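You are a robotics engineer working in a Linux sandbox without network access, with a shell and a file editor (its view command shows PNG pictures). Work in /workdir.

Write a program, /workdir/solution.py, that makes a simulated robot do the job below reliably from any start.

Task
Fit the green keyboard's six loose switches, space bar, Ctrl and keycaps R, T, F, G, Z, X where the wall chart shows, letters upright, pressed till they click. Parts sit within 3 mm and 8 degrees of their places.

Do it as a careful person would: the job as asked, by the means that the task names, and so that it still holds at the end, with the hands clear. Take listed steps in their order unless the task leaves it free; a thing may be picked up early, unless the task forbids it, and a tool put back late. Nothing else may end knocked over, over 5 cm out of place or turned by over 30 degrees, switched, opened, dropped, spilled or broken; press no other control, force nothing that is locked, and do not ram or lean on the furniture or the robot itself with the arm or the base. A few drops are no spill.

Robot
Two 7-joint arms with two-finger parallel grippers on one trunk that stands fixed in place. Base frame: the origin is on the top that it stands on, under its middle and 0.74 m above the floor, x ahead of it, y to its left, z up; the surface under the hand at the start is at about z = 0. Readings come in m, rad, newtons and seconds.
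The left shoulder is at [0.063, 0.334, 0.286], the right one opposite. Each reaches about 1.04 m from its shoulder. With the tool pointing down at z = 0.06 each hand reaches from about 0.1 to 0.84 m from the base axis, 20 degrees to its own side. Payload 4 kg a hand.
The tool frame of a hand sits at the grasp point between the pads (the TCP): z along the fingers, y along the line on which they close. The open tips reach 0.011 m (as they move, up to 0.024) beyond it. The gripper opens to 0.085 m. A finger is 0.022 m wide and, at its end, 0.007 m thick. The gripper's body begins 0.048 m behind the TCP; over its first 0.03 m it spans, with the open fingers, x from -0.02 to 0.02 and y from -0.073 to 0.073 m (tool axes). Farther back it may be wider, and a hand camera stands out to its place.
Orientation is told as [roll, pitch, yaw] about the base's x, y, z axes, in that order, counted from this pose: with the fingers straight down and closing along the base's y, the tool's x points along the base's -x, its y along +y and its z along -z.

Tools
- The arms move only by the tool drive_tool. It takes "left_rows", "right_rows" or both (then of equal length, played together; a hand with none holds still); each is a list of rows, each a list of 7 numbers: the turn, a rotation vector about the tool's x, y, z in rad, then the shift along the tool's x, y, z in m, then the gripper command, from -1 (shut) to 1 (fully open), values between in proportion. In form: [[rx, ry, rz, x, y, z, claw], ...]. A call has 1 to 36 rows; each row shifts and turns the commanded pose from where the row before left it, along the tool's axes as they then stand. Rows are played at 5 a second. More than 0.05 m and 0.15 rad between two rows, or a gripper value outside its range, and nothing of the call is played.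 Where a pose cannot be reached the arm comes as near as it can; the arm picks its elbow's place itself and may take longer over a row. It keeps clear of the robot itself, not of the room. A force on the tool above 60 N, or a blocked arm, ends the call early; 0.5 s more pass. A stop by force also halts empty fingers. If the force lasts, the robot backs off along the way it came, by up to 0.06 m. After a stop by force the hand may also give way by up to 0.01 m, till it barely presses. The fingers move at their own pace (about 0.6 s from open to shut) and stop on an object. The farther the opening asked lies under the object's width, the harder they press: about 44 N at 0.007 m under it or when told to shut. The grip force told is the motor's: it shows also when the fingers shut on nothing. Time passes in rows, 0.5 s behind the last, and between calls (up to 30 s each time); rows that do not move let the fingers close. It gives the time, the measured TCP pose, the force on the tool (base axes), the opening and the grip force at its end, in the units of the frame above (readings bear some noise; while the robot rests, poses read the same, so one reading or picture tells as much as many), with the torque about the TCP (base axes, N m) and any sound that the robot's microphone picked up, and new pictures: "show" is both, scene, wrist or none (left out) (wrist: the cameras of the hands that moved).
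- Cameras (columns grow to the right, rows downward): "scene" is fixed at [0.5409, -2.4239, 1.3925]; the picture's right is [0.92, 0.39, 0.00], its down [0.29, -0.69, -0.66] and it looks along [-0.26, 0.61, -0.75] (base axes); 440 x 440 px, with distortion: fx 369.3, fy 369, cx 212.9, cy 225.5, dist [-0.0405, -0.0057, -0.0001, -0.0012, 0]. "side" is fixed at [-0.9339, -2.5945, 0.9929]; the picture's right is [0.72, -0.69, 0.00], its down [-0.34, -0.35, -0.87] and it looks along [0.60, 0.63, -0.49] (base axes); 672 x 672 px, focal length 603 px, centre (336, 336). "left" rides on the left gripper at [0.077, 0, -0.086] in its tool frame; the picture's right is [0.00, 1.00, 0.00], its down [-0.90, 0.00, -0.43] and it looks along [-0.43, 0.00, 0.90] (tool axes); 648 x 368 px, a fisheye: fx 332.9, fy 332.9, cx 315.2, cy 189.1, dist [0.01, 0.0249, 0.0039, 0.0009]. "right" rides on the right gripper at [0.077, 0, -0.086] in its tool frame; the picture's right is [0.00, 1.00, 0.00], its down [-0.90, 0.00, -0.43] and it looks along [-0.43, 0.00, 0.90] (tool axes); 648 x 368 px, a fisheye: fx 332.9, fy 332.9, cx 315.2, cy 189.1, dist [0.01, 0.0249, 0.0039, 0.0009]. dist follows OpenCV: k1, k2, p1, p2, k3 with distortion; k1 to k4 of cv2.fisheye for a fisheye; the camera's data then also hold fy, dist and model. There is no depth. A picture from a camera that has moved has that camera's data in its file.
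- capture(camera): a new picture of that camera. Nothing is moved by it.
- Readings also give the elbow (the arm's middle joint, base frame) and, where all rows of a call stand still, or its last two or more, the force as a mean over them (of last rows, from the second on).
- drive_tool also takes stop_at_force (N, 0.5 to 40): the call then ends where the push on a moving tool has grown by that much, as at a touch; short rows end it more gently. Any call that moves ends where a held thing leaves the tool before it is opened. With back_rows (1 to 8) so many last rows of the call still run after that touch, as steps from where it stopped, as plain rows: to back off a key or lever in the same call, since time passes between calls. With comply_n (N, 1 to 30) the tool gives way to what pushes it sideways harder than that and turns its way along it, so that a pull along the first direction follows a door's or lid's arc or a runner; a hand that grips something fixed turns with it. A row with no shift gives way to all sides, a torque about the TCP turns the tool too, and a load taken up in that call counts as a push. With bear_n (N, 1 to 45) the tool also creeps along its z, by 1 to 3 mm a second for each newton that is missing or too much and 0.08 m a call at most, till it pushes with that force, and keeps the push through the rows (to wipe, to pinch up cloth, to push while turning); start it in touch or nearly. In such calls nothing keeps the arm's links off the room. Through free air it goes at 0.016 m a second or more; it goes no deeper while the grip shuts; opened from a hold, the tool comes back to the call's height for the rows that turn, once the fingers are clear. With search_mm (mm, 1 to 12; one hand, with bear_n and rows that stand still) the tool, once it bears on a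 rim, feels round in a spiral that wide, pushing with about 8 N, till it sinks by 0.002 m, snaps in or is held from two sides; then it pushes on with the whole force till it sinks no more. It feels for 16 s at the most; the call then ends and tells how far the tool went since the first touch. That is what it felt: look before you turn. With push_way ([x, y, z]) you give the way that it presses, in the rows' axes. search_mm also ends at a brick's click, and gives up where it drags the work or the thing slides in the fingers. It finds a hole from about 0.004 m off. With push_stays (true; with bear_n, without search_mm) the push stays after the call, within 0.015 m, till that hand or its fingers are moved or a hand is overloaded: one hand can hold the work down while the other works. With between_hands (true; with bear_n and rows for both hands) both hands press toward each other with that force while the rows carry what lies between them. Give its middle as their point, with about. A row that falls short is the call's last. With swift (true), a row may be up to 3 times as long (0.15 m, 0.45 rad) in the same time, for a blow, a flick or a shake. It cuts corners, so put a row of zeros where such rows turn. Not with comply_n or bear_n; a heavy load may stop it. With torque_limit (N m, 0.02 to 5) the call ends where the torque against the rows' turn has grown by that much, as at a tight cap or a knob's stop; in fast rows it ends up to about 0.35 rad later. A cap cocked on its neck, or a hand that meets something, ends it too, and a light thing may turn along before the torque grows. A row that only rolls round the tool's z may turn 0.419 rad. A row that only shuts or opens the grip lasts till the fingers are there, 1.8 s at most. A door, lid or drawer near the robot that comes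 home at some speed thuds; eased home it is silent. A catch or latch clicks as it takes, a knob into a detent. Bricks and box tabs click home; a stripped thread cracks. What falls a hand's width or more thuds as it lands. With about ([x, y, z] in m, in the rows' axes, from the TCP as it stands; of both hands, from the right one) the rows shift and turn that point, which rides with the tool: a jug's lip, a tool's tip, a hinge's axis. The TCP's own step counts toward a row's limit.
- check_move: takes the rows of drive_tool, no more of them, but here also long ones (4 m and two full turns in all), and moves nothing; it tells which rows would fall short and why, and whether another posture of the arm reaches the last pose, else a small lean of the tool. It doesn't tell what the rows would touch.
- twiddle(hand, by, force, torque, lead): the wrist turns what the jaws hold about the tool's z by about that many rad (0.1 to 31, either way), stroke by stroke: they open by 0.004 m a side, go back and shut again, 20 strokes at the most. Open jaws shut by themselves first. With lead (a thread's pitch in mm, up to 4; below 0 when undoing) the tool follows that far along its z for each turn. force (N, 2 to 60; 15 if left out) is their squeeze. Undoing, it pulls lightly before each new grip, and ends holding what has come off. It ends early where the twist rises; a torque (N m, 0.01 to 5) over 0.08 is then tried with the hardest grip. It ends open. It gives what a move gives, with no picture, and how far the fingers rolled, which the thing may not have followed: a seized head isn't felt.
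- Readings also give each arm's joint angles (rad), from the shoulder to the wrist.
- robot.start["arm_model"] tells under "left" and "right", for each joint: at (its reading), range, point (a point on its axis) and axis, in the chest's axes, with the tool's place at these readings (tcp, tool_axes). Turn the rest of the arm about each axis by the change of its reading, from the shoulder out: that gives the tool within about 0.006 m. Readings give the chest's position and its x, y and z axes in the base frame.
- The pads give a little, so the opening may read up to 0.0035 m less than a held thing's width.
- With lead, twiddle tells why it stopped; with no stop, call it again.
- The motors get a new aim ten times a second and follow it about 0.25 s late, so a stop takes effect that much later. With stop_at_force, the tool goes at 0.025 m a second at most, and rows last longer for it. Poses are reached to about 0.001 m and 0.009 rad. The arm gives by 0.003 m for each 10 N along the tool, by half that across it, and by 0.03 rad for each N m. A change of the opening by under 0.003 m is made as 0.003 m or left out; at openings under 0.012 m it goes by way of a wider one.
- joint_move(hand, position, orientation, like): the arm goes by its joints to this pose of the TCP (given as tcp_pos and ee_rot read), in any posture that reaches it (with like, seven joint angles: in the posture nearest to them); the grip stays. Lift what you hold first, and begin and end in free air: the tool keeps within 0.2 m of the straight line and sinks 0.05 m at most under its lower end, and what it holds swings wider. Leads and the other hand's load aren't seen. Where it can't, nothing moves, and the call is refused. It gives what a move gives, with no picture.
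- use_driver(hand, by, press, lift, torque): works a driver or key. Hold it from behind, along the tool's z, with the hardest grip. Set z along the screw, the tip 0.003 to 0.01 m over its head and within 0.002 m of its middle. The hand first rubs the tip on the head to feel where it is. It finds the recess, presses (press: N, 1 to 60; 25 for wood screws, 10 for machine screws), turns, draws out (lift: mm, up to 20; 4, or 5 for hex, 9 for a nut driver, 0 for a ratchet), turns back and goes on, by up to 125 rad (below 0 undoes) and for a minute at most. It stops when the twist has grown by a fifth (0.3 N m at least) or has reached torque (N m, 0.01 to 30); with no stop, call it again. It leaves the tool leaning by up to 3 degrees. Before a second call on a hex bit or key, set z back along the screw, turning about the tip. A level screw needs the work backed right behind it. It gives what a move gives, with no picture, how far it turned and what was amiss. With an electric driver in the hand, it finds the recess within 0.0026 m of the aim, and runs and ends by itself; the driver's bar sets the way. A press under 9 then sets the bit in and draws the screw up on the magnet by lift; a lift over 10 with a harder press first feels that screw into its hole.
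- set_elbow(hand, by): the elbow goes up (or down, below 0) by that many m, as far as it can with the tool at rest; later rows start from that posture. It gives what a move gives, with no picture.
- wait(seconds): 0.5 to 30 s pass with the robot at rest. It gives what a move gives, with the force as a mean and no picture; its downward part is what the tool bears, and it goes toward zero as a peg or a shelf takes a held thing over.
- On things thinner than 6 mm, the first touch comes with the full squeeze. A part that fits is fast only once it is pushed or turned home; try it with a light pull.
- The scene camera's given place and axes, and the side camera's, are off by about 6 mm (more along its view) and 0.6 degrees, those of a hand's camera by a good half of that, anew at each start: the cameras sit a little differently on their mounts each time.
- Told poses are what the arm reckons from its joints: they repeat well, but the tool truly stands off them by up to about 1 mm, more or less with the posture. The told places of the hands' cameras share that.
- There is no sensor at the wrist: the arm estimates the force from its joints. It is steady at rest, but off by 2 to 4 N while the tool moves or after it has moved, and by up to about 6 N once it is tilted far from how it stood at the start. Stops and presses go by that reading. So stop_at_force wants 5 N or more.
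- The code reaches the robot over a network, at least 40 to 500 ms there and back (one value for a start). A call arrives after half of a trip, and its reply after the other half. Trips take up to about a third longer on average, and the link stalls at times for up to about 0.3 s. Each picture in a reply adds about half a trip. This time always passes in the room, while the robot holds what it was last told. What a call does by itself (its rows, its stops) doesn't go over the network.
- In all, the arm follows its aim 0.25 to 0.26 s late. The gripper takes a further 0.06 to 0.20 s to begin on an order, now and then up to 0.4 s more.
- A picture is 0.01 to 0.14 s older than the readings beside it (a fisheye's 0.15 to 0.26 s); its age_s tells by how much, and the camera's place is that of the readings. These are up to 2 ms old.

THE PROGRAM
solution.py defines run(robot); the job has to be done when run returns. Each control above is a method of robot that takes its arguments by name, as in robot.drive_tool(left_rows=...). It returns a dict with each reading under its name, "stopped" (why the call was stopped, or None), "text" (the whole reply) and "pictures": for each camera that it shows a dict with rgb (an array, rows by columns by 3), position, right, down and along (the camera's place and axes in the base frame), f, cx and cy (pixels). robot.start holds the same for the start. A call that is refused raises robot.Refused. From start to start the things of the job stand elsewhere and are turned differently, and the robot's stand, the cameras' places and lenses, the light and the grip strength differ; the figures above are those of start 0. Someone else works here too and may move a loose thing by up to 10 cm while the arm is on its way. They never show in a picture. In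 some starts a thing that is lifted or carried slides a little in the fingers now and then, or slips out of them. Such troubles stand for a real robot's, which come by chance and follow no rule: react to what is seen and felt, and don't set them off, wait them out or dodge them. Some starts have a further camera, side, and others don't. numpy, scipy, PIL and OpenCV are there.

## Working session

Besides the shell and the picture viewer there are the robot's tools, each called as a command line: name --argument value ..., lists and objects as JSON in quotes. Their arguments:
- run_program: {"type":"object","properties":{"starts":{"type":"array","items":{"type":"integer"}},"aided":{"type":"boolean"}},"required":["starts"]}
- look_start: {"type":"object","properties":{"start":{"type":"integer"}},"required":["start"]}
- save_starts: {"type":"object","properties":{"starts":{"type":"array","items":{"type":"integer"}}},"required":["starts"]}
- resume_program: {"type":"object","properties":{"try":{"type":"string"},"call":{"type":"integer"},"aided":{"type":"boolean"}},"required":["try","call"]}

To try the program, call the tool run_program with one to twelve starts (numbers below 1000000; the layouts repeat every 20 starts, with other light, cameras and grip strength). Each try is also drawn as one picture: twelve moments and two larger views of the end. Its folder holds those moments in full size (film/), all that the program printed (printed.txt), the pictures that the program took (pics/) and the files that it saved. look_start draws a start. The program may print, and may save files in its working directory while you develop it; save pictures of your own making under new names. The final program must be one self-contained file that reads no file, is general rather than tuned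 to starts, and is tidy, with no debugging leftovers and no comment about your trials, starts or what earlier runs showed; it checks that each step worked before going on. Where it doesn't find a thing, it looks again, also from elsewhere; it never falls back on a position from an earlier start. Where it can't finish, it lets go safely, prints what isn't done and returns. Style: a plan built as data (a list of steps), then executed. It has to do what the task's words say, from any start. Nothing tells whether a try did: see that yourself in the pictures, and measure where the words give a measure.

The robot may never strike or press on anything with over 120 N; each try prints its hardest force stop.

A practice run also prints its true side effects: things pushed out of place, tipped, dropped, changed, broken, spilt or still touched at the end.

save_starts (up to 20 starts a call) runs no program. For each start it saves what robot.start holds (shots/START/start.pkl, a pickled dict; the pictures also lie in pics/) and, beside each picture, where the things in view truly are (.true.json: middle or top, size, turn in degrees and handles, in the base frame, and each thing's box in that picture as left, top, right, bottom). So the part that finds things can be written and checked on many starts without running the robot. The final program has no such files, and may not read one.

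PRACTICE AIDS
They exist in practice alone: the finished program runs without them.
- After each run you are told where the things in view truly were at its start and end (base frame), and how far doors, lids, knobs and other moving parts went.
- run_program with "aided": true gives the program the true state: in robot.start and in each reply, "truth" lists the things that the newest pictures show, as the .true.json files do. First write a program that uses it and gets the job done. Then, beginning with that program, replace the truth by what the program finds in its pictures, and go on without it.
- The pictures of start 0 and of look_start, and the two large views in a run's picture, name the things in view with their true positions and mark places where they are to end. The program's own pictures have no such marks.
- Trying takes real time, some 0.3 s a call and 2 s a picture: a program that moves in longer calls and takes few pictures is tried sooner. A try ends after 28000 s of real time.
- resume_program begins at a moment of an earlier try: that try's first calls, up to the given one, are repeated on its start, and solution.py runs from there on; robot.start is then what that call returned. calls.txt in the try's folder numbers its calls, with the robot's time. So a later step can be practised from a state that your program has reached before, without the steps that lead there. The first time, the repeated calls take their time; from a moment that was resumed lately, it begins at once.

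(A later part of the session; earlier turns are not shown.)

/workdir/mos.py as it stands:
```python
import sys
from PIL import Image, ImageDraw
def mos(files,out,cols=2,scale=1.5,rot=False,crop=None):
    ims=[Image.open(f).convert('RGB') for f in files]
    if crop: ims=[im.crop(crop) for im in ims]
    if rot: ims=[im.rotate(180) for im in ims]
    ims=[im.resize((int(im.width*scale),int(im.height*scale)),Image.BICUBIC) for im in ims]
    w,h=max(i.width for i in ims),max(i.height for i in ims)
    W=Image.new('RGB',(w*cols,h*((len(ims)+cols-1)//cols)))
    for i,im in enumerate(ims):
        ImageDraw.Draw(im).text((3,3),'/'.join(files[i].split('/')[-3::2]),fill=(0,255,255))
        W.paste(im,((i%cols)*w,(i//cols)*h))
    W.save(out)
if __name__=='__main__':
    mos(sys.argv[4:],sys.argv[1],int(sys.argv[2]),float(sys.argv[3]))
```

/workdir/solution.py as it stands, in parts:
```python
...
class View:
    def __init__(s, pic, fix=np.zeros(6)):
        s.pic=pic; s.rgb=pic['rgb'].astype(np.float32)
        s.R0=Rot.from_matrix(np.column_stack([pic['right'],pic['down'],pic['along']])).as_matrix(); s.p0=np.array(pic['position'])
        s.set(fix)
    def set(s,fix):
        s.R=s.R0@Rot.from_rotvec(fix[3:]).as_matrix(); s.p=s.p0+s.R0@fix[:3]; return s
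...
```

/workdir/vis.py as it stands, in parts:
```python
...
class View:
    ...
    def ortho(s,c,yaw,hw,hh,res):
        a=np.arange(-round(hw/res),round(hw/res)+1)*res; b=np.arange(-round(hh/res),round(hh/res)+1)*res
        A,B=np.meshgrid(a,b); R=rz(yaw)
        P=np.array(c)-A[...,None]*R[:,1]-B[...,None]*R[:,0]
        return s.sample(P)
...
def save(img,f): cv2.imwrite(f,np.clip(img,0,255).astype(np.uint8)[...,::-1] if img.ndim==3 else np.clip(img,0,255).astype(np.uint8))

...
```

```bash
cd /workdir && python - <<'EOF'
import json,glob,pickle,numpy as np
for s in range(20):
    T={}
    for f in glob.glob(f'shots/{s}/pics/*.true.json'):
        for t in json.load(open(f))['things']: T[(t['name'],tuple(t['centre']))]=t
    g=lambda w:[int(t['yaw']+90) for t in T.values() if w in t['name']]
    print(s,g('key switch'),g('letter'))
print(set(t['name'] for t in T.values()))
for f in ['004','005']:
    L=pickle.load(open(f'runs/{f}_start0/log.pkl','rb'))
    for i,(t,r) in enumerate(L): print(f,i,t,r['right_tcp_pos'],r['right_ee_rot'])
EOF
ls runs/003_start1/pics runs/002_start0/pics
```

```text
0 [-28, -6, 5, 21, 18, 16] [17, -9, 12, -3, 13, 6]
1 [-33, -11, 0, 17, 14, 11] [25, -1, 20, 5, 20, 14]
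2 [-31, -10, 1, 18, 15, 13] [18, -8, 13, -2, 13, 7]
3 [-43, -21, -10, 7, 4, 1] [21, -5, 17, 1, 17, 10]
4 [-30, -9, 2, 19, 16, 14] [23, -3, 18, 3, 19, 12]
5 [-25, -3, 8, 25, 22, 19] [22, -4, 17, 2, 17, 11]
6 [-37, -15, -4, 12, 9, 7] [19, -6, 15, -1, 15, 9]
7 [-31, -9, 2, 18, 15, 13] [21, -5, 16, 1, 16, 10]
8 [-32, -10, 1, 17, 14, 12] [23, -2, 19, 3, 19, 13]
9 [-25, -3, 8, 24, 21, 19] [25, -1, 20, 5, 21, 14]
10 [-28, -6, 5, 21, 18, 16] [17, -9, 12, -3, 13, 6]
11 [-39, -17, -6, 10, 7, 5] [17, -9, 12, -3, 13, 6]
12 [-33, -12, -1, 16, 13, 11] [21, -4, 17, 1, 17, 11]
13 [-32, -11, 0, 17, 14, 12] [29, 3, 24, 9, 24, 18]
14 [-28, -6, 5, 21, 18, 16] [20, -6, 15, 0, 15, 9]
15 [-42, -20, -9, 7, 4, 2] [17, -9, 12, -3, 13, 6]
16 [-29, -7, 4, 20, 17, 15] [21, -5, 16, 1, 17, 10]
17 [-17, 5, 16, 32, 29, 27] [23, -3, 18, 3, 18, 12]
18 [-35, -13, -2, 15, 11, 9] [27, 1, 22, 7, 22, 16]
19 [-34, -12, -1, 16, 12, 10] [17, -9, 12, -3, 12, 6]
{'lid', 'control keycap', 'red key switch', 'kettle lid', 'brown key switch', 'space bar', 'letter keycap'}
004 0 kb [0.3134, 0.105, 0.0701] [-0.002, 0.0, 0.0]
004 1 kb [0.3041, 0.1305, 0.07] [0.002, 0.0, 0.703]
004 2 kb [0.2804, 0.1444, 0.0698] [0.0, -0.003, 1.401]
004 3 kb [0.3102, 0.1186, 0.07] [-0.002, -0.005, 0.353]
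004 4 kb [0.3036, 0.0796, 0.0701] [-0.002, -0.003, -0.699]
004 5 kb [0.2797, 0.0659, 0.0698] [0.0, -0.004, -1.4]
004 6 kb [0.3128, 0.1052, 0.1302] [0.0, -0.004, 0.0]
004 7 kb [0.253, 0.1054, 0.07] [-0.002, -0.405, 0.0]
004 8 kb [0.3327, 0.1054, 0.0703] [0.0, 0.396, 0.0]
004 9 kb [0.3328, -0.0142, 0.0555] [0.004, 0.004, -0.002]
004 10 kb [0.3629, -0.015, 0.0547] [0.002, 0.004, -0.002]
004 11 kb [0.3433, 0.1455, 0.0551] [0.0, -0.002, -0.002]
004 12 sw [0.4485, 0.0382, 0.0506] [0.0, -0.002, -0.002]
004 13 sw [0.3887, 0.0384, 0.0504] [0.002, -0.502, -0.003]
004 14 cp [0.4381, 0.1834, 0.0799] [-0.002, 0.0, 0.003]
004 15 cp [0.4384, 0.1831, 0.0503] [0.0, 0.0, 0.003]
004 16 cp [0.3789, 0.1839, 0.0499] [0.0, -0.499, -0.003]
004 17 sb [0.4811, -0.1152, 0.1007] [0.002, 0.0, -0.003]
004 18 sb [0.4818, -0.1148, 0.0505] [0.002, 0.0, -0.003]
004 19 sb [0.4663, -0.0827, 0.0503] [-0.003, 0.0, 0.899]
004 20 ct [0.3807, -0.145, 0.0501] [-0.002, -0.004, 0.0]
004 21 ct [0.3489, -0.0983, 0.0505] [-0.001, -0.003, 1.201]
004 22 touch [0.3795, -0.2497, 0.0107] [-0.002, -0.004, 0.0]
004 23 touch [0.3798, -0.2505, 0.0222] [0.002, 0.0, 0.0]
004 24 touch [0.3799, -0.2502, 0.0238] [0.002, 0.0, 0.0]
004 25 touch [0.3801, -0.2504, 0.0242] [0.002, 0.0, 0.0]
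004 26 touch [0.3795, -0.2503, 0.0235] [0.002, 0.0, 0.0]
005 0 kb [0.2846, -0.0042, 0.0604] [0.0, 0.0, 0.0]
005 1 kb [0.2845, -0.0044, 0.06] [0.002, -0.002, 0.798]
005 2 kb [0.2851, -0.0049, 0.0595] [-0.003, -0.002, 1.571]
005 3 kb [0.285, -0.0047, 0.0597] [0.002, 0.002, 2.166]
005 4 kb [0.2847, -0.0047, 0.0603] [-0.002, -0.004, -0.234]
005 5 kb [0.2849, -0.0048, 0.0598] [-0.002, -0.003, -1.032]
005 6 kb [0.2851, -0.0044, 0.0596] [0.0, -0.002, -1.803]
005 7 kb [0.3332, -0.0164, 0.0604] [0.005, -0.002, -0.234]
005 8 kb [0.3447, 0.0324, 0.0604] [0.0, 0.0, -0.234]
005 9 kb [0.3215, -0.0645, 0.0599] [0.0, 0.0, -0.234]
005 10 kb [0.3336, -0.0159, 0.1204] [0.002, 0.0, -0.234]
005 11 kb [0.3137, 0.03, 0.0501] [0.002, 0.0, -0.234]
005 12 kb [0.2845, -0.0047, 0.0599] [0.0, -0.302, -0.234]
005 13 kb [0.285, -0.004, 0.0602] [0.002, 0.298, -0.234]
runs/002_start0/pics:
000_left.json
000_left.png
000_right.json
000_right.png
000_scene.json
000_scene.png
000_side.json
000_side.png
001_right.json
001_right.png
002_right.json
002_right.png
003_right.json
003_right.png
004_right.json
004_right.png
006_right.json
006_right.png
007_right.json
007_right.png
010_right.json
010_right.png
010_scene.json
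010_scene.png
011_right.json
011_right.png
011_scene.json
011_scene.png

runs/003_start1/pics:
000_left.json
000_left.png
000_right.json
000_right.png
000_scene.json
000_scene.png
000_side.json
000_side.png
001_right.json
001_right.png
002_right.json
002_right.png
005_right.json
005_right.png
006_right.json
006_right.png
```

```bash
cd /workdir && python - <<'EOF'
from vis import *
L=pickle.load(open('runs/004_start0/log.pkl','rb')); cal=np.load('cal0.npy')
V=[View(r['pictures']['right'],cal[:6]) if r['pictures'] else None for t,r in L]
a=[V[i].ortho([0.408,0.038,0.0145],0,0.065,0.045,0.0002) for i in (12,13)]
b=[V[i].ortho([0.399,0.183,0.0127],0,0.065,0.045,0.0002) for i in (15,16)]
g=lambda im:255*(im/np.percentile(im,99.5))**0.7
save(np.vstack([np.hstack([g(np.maximum(x,0)) for x in a]),np.hstack([g(np.maximum(x,0)) for x in b])]),'v/a.png')
EOF
```

```text
(no output)
```

View /workdir/v/a.png

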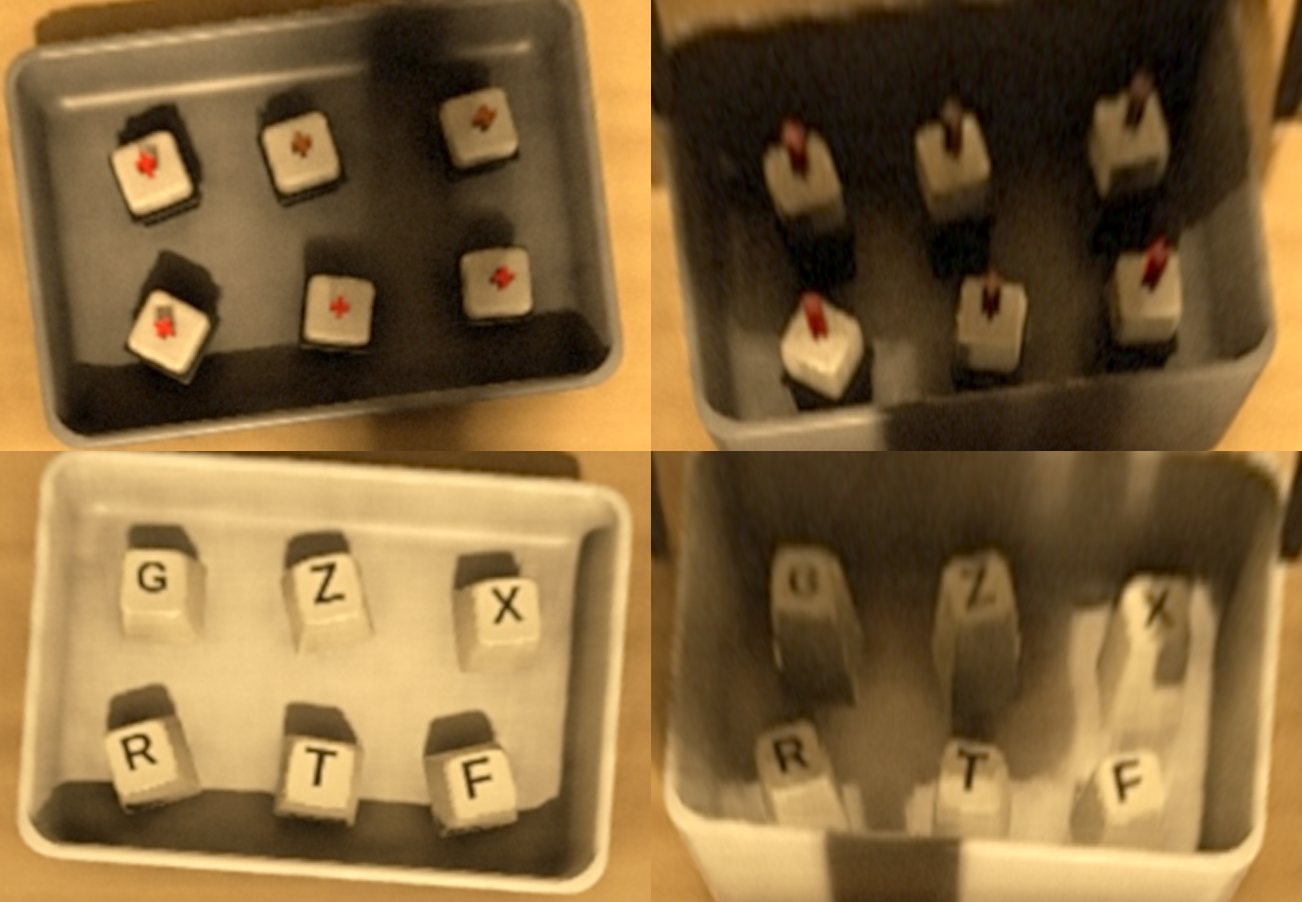

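```bash
cd /workdir && python -c "
from mos import mos
mos(['runs/003_start0/pics/005_right.png','runs/003_start1/pics/006_right.png','runs/003_start2/pics/005_right.png','runs/003_start5/pics/006_right.png'],'v/a.png',cols=2,scale=1.0,rot=True)
"; cat runs/003_start0/solution.py | tail -15
```

```text
        while rows:
            r = s.robot.drive_tool(**{s.side + '_rows': rows[:36]}, **kw); rows = rows[36:]
        s.p, s.R, s.claw, s.last = p, R, claw, r
        print(s.side, 'go', np.round(p, 4), '->', r[s.side + '_tcp_pos'], r[s.side + '_ee_rot'], r['stopped'], r[s.side + '_contact_force'], r[s.side + '_opening'], r[s.side+'_joint angles'])
        return r
LOG = []
def keep(r, tag=''):
    LOG.append((tag, {k: v for k, v in r.items()})); pickle.dump(LOG, open('log.pkl', 'wb'))
def run(robot):
    h = Hand(robot, 'right')
    r = h.go([0.30, 0.0, 0.25], orient(), show='wrist'); keep(r)
    r = h.go([0.30, 0.03, 0.12], orient(), show='wrist'); keep(r)
    r = h.go([0.40, 0.0, 0.3], orient())
    r = h.go([0.47, 0.05, 0.36], orient(pitch=-1.1), show='wrist'); keep(r)
    r = h.go([0.55, 0.05, 0.34], orient(pitch=-1.2), show='wrist'); keep(r)
```

View /workdir/v/a.png

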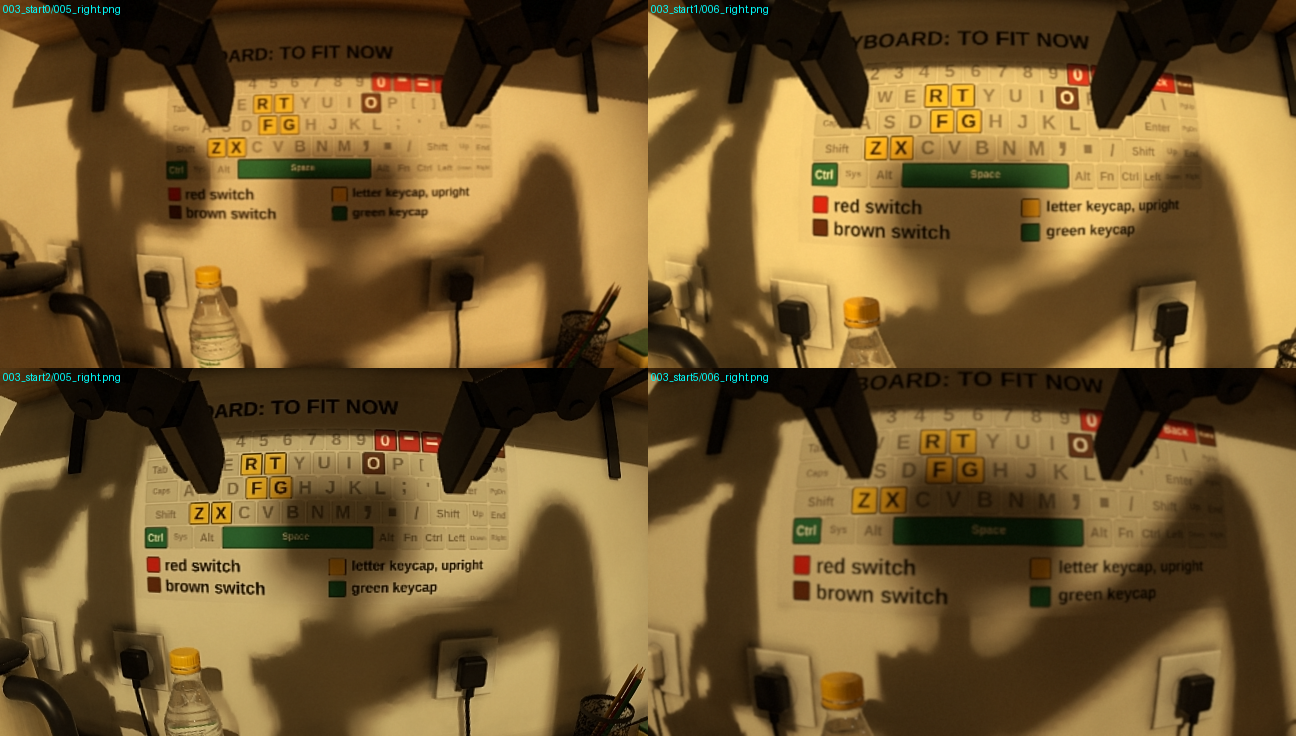

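```bash
cd /workdir && python -c "
from PIL import Image
a=Image.open('shots/18/pics/000_scene.png').crop((230,0,440,210)).resize((600,600),Image.BICUBIC)
b=Image.open('shots/18/pics/000_left.png'); c=Image.open('shots/2/pics/000_left.png')
W=Image.new('RGB',(1248,736)); W.paste(a,(0,0)); W.paste(b,(600,0)); W.paste(c,(600,368)); W.save('v/a.png')
"; python - <<'EOF'
import pickle
for s in range(20):
    st=pickle.load(open(f'/workdir/shots/{s}/start.pkl','rb')); print(s,st['left_tcp_pos'],st['left_elbow'],st['right_tcp_pos'],st['right_elbow'],st['right_joint angles'])
EOF
```

```text
0 [0.5039, 0.3731, 0.2811] [0.2411, 0.21, 0.647] [0.454, -0.0723, 0.2629] [0.235, -0.278, 0.665] [0.321, 0.456, -0.396, 1.454, 0.178, 1.271, 2.409]
1 [0.4535, 0.2988, 0.3238] [0.188, 0.4651, 0.6639] [0.4469, -0.1107, 0.2443] [0.2321, -0.31, 0.6699] [0.152, 0.431, -0.525, 1.583, 0.227, 1.187, 2.416]
2 [0.4498, 0.3043, 0.3028] [0.1541, 0.3741, 0.6941] [0.4586, -0.0325, 0.2498] [0.2361, -0.2321, 0.6549] [0.538, 0.501, -0.164, 1.389, 0.082, 1.258, 2.435]
3 [0.4735, 0.267, 0.2467] [0.2109, 0.3951, 0.673] [0.441, -0.1319, 0.266] [0.221, -0.3341, 0.675] [0.017, 0.401, -0.66, 1.585, 0.257, 1.243, 2.419]
4 [0.4931, 0.228, 0.2525] [0.244, 0.3939, 0.6591] [0.4453, -0.1155, 0.3262] [0.2109, -0.3201, 0.6791] [0.106, 0.375, -0.593, 1.4, 0.209, 1.429, 2.443]
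5 [0.4671, 0.278, 0.2771] [0.2091, 0.441, 0.6642] [0.4322, -0.1574, 0.3307] [0.19, -0.3521, 0.686] [-0.117, 0.328, -0.766, 1.484, 0.229, 1.422, 2.484]
6 [0.4226, 0.1814, 0.3372] [0.163, 0.3531, 0.6929] [0.4383, -0.1395, 0.2613] [0.2171, -0.3368, 0.676] [-0.002, 0.391, -0.66, 1.614, 0.251, 1.222, 2.433]
7 [0.4483, 0.3076, 0.2719] [0.1948, 0.479, 0.656] [0.373, -0.0529, 0.3144] [0.1572, -0.2729, 0.6911] [0.578, 0.274, -0.19, 1.518, 0.052, 1.351, 2.367]
8 [0.4671, 0.3978, 0.3379] [0.166, 0.32, 0.693] [0.3756, 0.0225, 0.3063] [0.1679, -0.206, 0.673] [0.888, 0.4, 0.079, 1.356, -0.031, 1.388, 2.332]
9 [0.4637, 0.2834, 0.2876] [0.2839, 0.54, 0.574] [0.4503, -0.0904, 0.301] [0.2253, -0.3011, 0.672] [0.211, 0.417, -0.515, 1.407, 0.204, 1.37, 2.414]
10 [0.4335, 0.4527, 0.2674] [0.1731, 0.3179, 0.6909] [0.3761, 0.0111, 0.3105] [0.1689, -0.219, 0.6771] [0.833, 0.379, 0.019, 1.374, -0.009, 1.389, 2.33]
11 [0.4354, 0.3801, 0.2772] [0.1789, 0.22, 0.674] [0.4566, -0.0541, 0.2778] [0.224, -0.2511, 0.6648] [0.48, 0.45, -0.197, 1.382, 0.089, 1.318, 2.463]
12 [0.4868, 0.2403, 0.3081] [0.21, 0.378, 0.676] [0.3679, -0.0783, 0.3434] [0.1421, -0.293, 0.6971] [0.483, 0.22, -0.255, 1.499, 0.056, 1.429, 2.402]
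13 [0.4657, 0.4099, 0.2866] [0.232, 0.207, 0.65] [0.4499, -0.0936, 0.3129] [0.2151, -0.295, 0.676] [0.258, 0.393, -0.428, 1.388, 0.161, 1.396, 2.459]
14 [0.4037, 0.2207, 0.3134] [0.2171, 0.4728, 0.649] [0.3672, -0.0806, 0.3358] [0.145, -0.297, 0.697] [0.436, 0.223, -0.307, 1.524, 0.068, 1.405, 2.393]
15 [0.4073, 0.214, 0.2798] [0.198, 0.434, 0.6699] [0.4431, -0.1244, 0.2605] [0.223, -0.3251, 0.674] [0.072, 0.407, -0.602, 1.581, 0.241, 1.227, 2.424]
16 [0.3714, 0.271, 0.319] [0.2139, 0.542, 0.615] [0.3747, -0.0336, 0.3417] [0.1549, -0.256, 0.6891] [0.71, 0.291, -0.059, 1.4, 0.017, 1.449, 2.372]
17 [0.3701, 0.2728, 0.3253] [0.1871, 0.529, 0.634] [0.4478, -0.1022, 0.2991] [0.2229, -0.312, 0.6732] [0.148, 0.41, -0.572, 1.436, 0.222, 1.361, 2.41]
18 [0.4452, 0.3759, 0.346] [0.149, 0.274, 0.693] [0.377, -0.0014, 0.3456] [0.1619, -0.229, 0.6809] [0.819, 0.347, 0.026, 1.307, -0.009, 1.487, 2.347]
19 [0.4646, 0.2822, 0.2488] [0.2399, 0.49, 0.631] [0.4484, -0.0998, 0.2722] [0.2289, -0.306, 0.671] [0.178, 0.424, -0.531, 1.496, 0.22, 1.281, 2.409]
```

View /workdir/v/a.png

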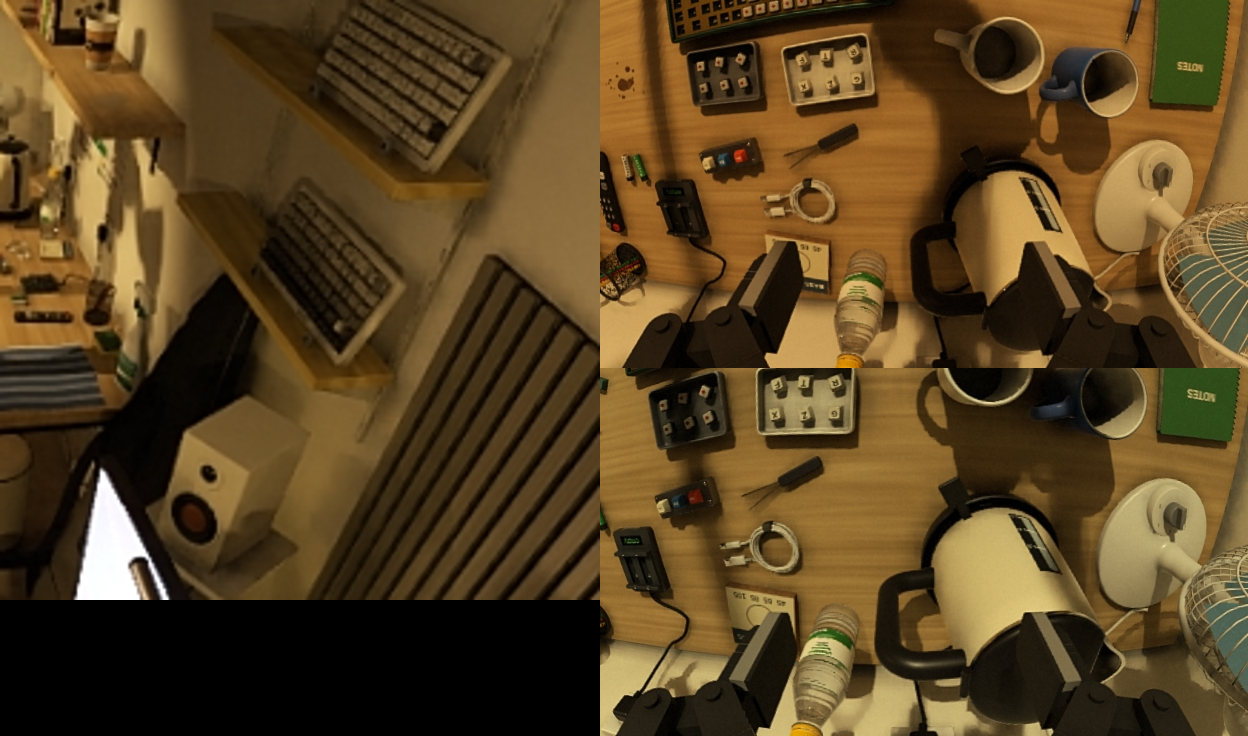

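```bash
mkdir -p /workdir/src && cd /workdir && cat > src/a_core.py <<'EOF'
"""Fit the loose switches and keycaps to the keyboard as the wall chart shows.

The right hand does the work and its camera does the measuring; the left hand is
parked.  Lengths are in metres and angles in radians, in the robot's base frame.
"""
from dataclasses import dataclass

import cv2
import numpy as np
from scipy import ndimage
from scipy.optimize import least_squares
from scipy.spatial.transform import Rotation

MM = 0.001
UP = np.array([0.0, 0.0, 1.0])
DOWN = np.diag([-1.0, 1.0, -1.0])
TIP = 24 * MM                                # fingertips beyond the TCP, jaws nearly shut
CAMERA_MOUNT = np.array([0.077, 0.0, -0.086])
CAMERA_AXES = Rotation.from_rotvec([0, -0.4445, 0]).as_matrix() @ np.array(
    [[0.0, -1.0, 0.0], [1.0, 0.0, 0.0], [0.0, 0.0, 1.0]])


class Trouble(Exception):
    """A step did not work out."""


def spin(yaw):
    c, s = np.cos(yaw), np.sin(yaw)
    return np.array([[c, -s, 0.0], [s, c, 0.0], [0.0, 0.0, 1.0]])


def attitude(yaw=0.0, pitch=0.0, roll=0.0):
    """Tool axes for an orientation as the robot tells it."""
    return Rotation.from_euler("xyz", [roll, pitch, yaw]).as_matrix() @ DOWN


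def wrap(angle, period=2 * np.pi):
    return (angle + period / 2) % period - period / 2


def at_height(point, z):
    return np.array([point[0], point[1], z])


def apart(a, b):
    """Distance of two points as seen from above."""
    return float(np.hypot(a[0] - b[0], a[1] - b[1]))


# ---------------------------------------------------------------- pictures

class View:
    """A picture of a hand's fisheye camera, with the camera's pose."""

    GRIPPER = np.array([[262, 208], [364, 208], [398, 262], [470, 300], [535, 368],
                        [90, 368], [155, 300], [228, 262]], np.int32)

    def __init__(self, picture, mount_error=np.zeros(6)):
        self.picture = picture
        self.rgb = picture["rgb"].astype(np.float32)
        axes = np.column_stack([picture["right"], picture["down"], picture["along"]])
        self.told_axes = Rotation.from_matrix(axes).as_matrix()
        self.told_place = np.array(picture["position"])
        self.tool_axes = self.told_axes @ CAMERA_AXES.T
        self.tcp = self.told_place - self.tool_axes @ CAMERA_MOUNT
        self.tip = self.tcp + TIP * self.tool_axes[:, 2]
        self.free = np.zeros(self.rgb.shape[:2], np.uint8)
        self.free[3:-3, 3:-3] = 1
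        cv2.fillPoly(self.free, [self.GRIPPER], 0)
        self.correct(mount_error)

    def correct(self, mount_error):
        self.axes = self.told_axes @ Rotation.from_rotvec(mount_error[3:]).as_matrix()
        self.place = self.told_place + self.told_axes @ mount_error[:3]
        return self

    def project(self, points):
        pic, k = self.picture, self.picture["dist"]
        local = (points - self.place) @ self.axes
        radius = np.hypot(local[..., 0], local[..., 1]) + 1e-12
        angle = np.arctan2(radius, local[..., 2])
        a2 = angle * angle
        scale = angle * (1 + a2 * (k[0] + a2 * (k[1] + a2 * (k[2] + a2 * k[3])))) / radius
        return np.stack([pic["f"] * local[..., 0] * scale + pic["cx"],
                         pic["fy"] * local[..., 1] * scale + pic["cy"]], -1)

    def sample(self, points):
        """Colours at a 2-D array of points."""
        pixels = self.project(points).astype(np.float32)
        return np.maximum(cv2.remap(self.rgb, pixels, None, cv2.INTER_CUBIC), 0)

    def shows(self, points):
        """Which points lie in the picture and clear of the gripper."""
        pixels = np.rint(self.project(points)).astype(int)
        rows, columns = self.free.shape
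        return self.free[np.clip(pixels[..., 1], 0, rows - 1),
                         np.clip(pixels[..., 0], 0, columns - 1)] > 0


def patch(centre, yaw, half_width, half_height, step):
    """Grid of points on a level plane; the yaw's direction is up in it."""
    across, along = (np.arange(-round(h / step), round(h / step) + 1) * step
                     for h in (half_width, half_height))
    axes = spin(yaw)
    return centre - across[None, :, None] * axes[:, 1] - along[:, None, None] * axes[:, 0]


# ---------------------------------------------------------------- motion

class Arm:
    """Moves one hand's fingertips to absolute poses by relative rows."""

    def __init__(self, robot, side):
        self.robot, self.side = robot, side
        self.mount_error = np.zeros(6)
        self.claw = 1.0
        self.heard = ""
        self.reply = robot.start
        self.offset = View(robot.start["pictures"][side]).tcp - self.read("tcp_pos")
        self.resync()

    def read(self, name):
        return np.array(self.reply[f"{self.side}_{name}"])

    @property
    def axes(self):
        return attitude(*self.read("ee_rot")[::-1])

    @property
    def tip(self):
        return self.read("tcp_pos") + self.offset + TIP * self.axes[:, 2]

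    @property
    def opening(self):
        return float(self.read("opening"))

    def resync(self):
        """Take the measured pose as the commanded one."""
        self.aim, self.aim_axes = self.tip, self.axes
        self.trim = np.zeros(3)

    def rows(self, tip, axes, step):
        """Rows that take the aim to a pose along a straight line of the fingertips."""
        turn = Rotation.from_matrix(self.aim_axes.T @ axes).as_rotvec()
        count = int(np.ceil(max(np.linalg.norm(tip - self.aim) / step,
                                np.linalg.norm(turn) / 0.14, 1e-6) - 1e-9))
        shift, turn, rows = (tip - self.aim) / count, turn / count, []
        for _ in range(count):
            turned = self.aim_axes @ Rotation.from_rotvec(turn).as_matrix()
            move = self.aim_axes.T @ (shift - TIP * (turned[:, 2] - self.aim_axes[:, 2]))
            rows.append([*map(float, turn), *map(float, move), self.claw])
            self.aim, self.aim_axes = self.aim + shift, turned
        return rows

    def play(self, rows, **options):
        for first in range(0, len(rows), 36):
            last = first + 36 >= len(rows)
            self.reply = self.robot.drive_tool(**{self.side + "_rows": rows[first:first + 36]},
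                                               **(options if last else {}))
            self.heard += " ".join(line for line in self.reply["text"].splitlines()
                                   if line.startswith("heard"))
            if self.reply["stopped"]:
                self.resync()
                return

    def move(self, tip=None, axes=None, step=0.04, width=None, rest=1, **options):
        if width is not None:
            self.claw = float(np.clip(width / 0.0425 - 1, -1, 1))
        rows = []
        if tip is not None:
            rows = self.rows(np.asarray(tip) + self.trim, self.aim_axes if axes is None else axes, step)
        self.play(rows + [[0.0] * 6 + [self.claw]] * rest, **options)

    def look(self, tip=None, axes=None, **options):
        self.move(tip, axes, rest=2, show="wrist", **options)
        return View(self.reply["pictures"][self.side], self.mount_error)
EOF
cat > src/ex.py <<'EOF'
def run(robot):
    L=Arm(robot,'left'); A=Arm(robot,'right')
    L.move([0.3,L.tip[1],0.33],width=0); L.move([0.2,0.6,0.33],attitude(1.0)); print(L.reply['stopped'],L.read('elbow'),L.read('joint angles'),A.offset)
    A.look([0.44,0.06,0.39],attitude(0,-1.15),width=0)
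    for p in [(0.41,0.17),(0.25,0.17),(0.25,-0.2),(0.41,-0.2)]:
        A.look([*p,0.2],attitude())
        if A.reply['stopped']: print(p,A.reply['stopped'])
EOF
cat src/a_core.py src/ex.py > solution.py; python - <<'EOF'
import pickle,sys; sys.path.insert(0,'src')
from a_core import *
for s in range(4):
    st=pickle.load(open(f'shots/{s}/start.pkl','rb')); v=View(st['pictures']['right']); print(np.round(v.tool_axes,4).tolist(), st['right_ee_rot'], v.tcp-st['right_tcp_pos'], st['pictures']['right']['position'], st['pictures']['right']['along'])
EOF
```

```text
[[-1.0, -0.001, -0.0018], [-0.001, 1.0, -0.0006], [0.0018, -0.0006, -1.0]] [0.0, 0.002, 0.0] [-0.0003535   0.00082657 -0.00033719] [ 0.3768 -0.0715  0.3487] [ 4.284e-01 -1.000e-04 -9.036e-01]
[[-1.0, 0.0026, 0.0012], [0.0026, 1.0, 0.0011], [-0.0012, 0.0011, -1.0]] [0.002, -0.002, -0.003] [ 1.10415224e-03 -4.07628425e-06  9.34293780e-05] [ 0.3709 -0.1106  0.3303] [ 4.311e-01 -1.000e-04 -9.023e-01]
[[-1.0, 0.0002, 0.0002], [0.0002, 1.0, -0.0009], [-0.0002, -0.0009, -1.0]] [0.0, 0.0, 0.0] [ 0.00091966 -0.00089343 -0.00018234] [ 0.3825 -0.0333  0.3356] [ 4.302e-01 -9.000e-04 -9.027e-01]
[[-1.0, -0.0008, 0.0006], [-0.0008, 1.0, 0.0003], [-0.0006, 0.0003, -1.0]] [0.0, -0.002, 0.0] [ 5.03226043e-05 -6.14922864e-04 -2.54875071e-04] [ 0.364  -0.1326  0.3517] [ 4.305e-01  6.000e-04 -9.025e-01]
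```

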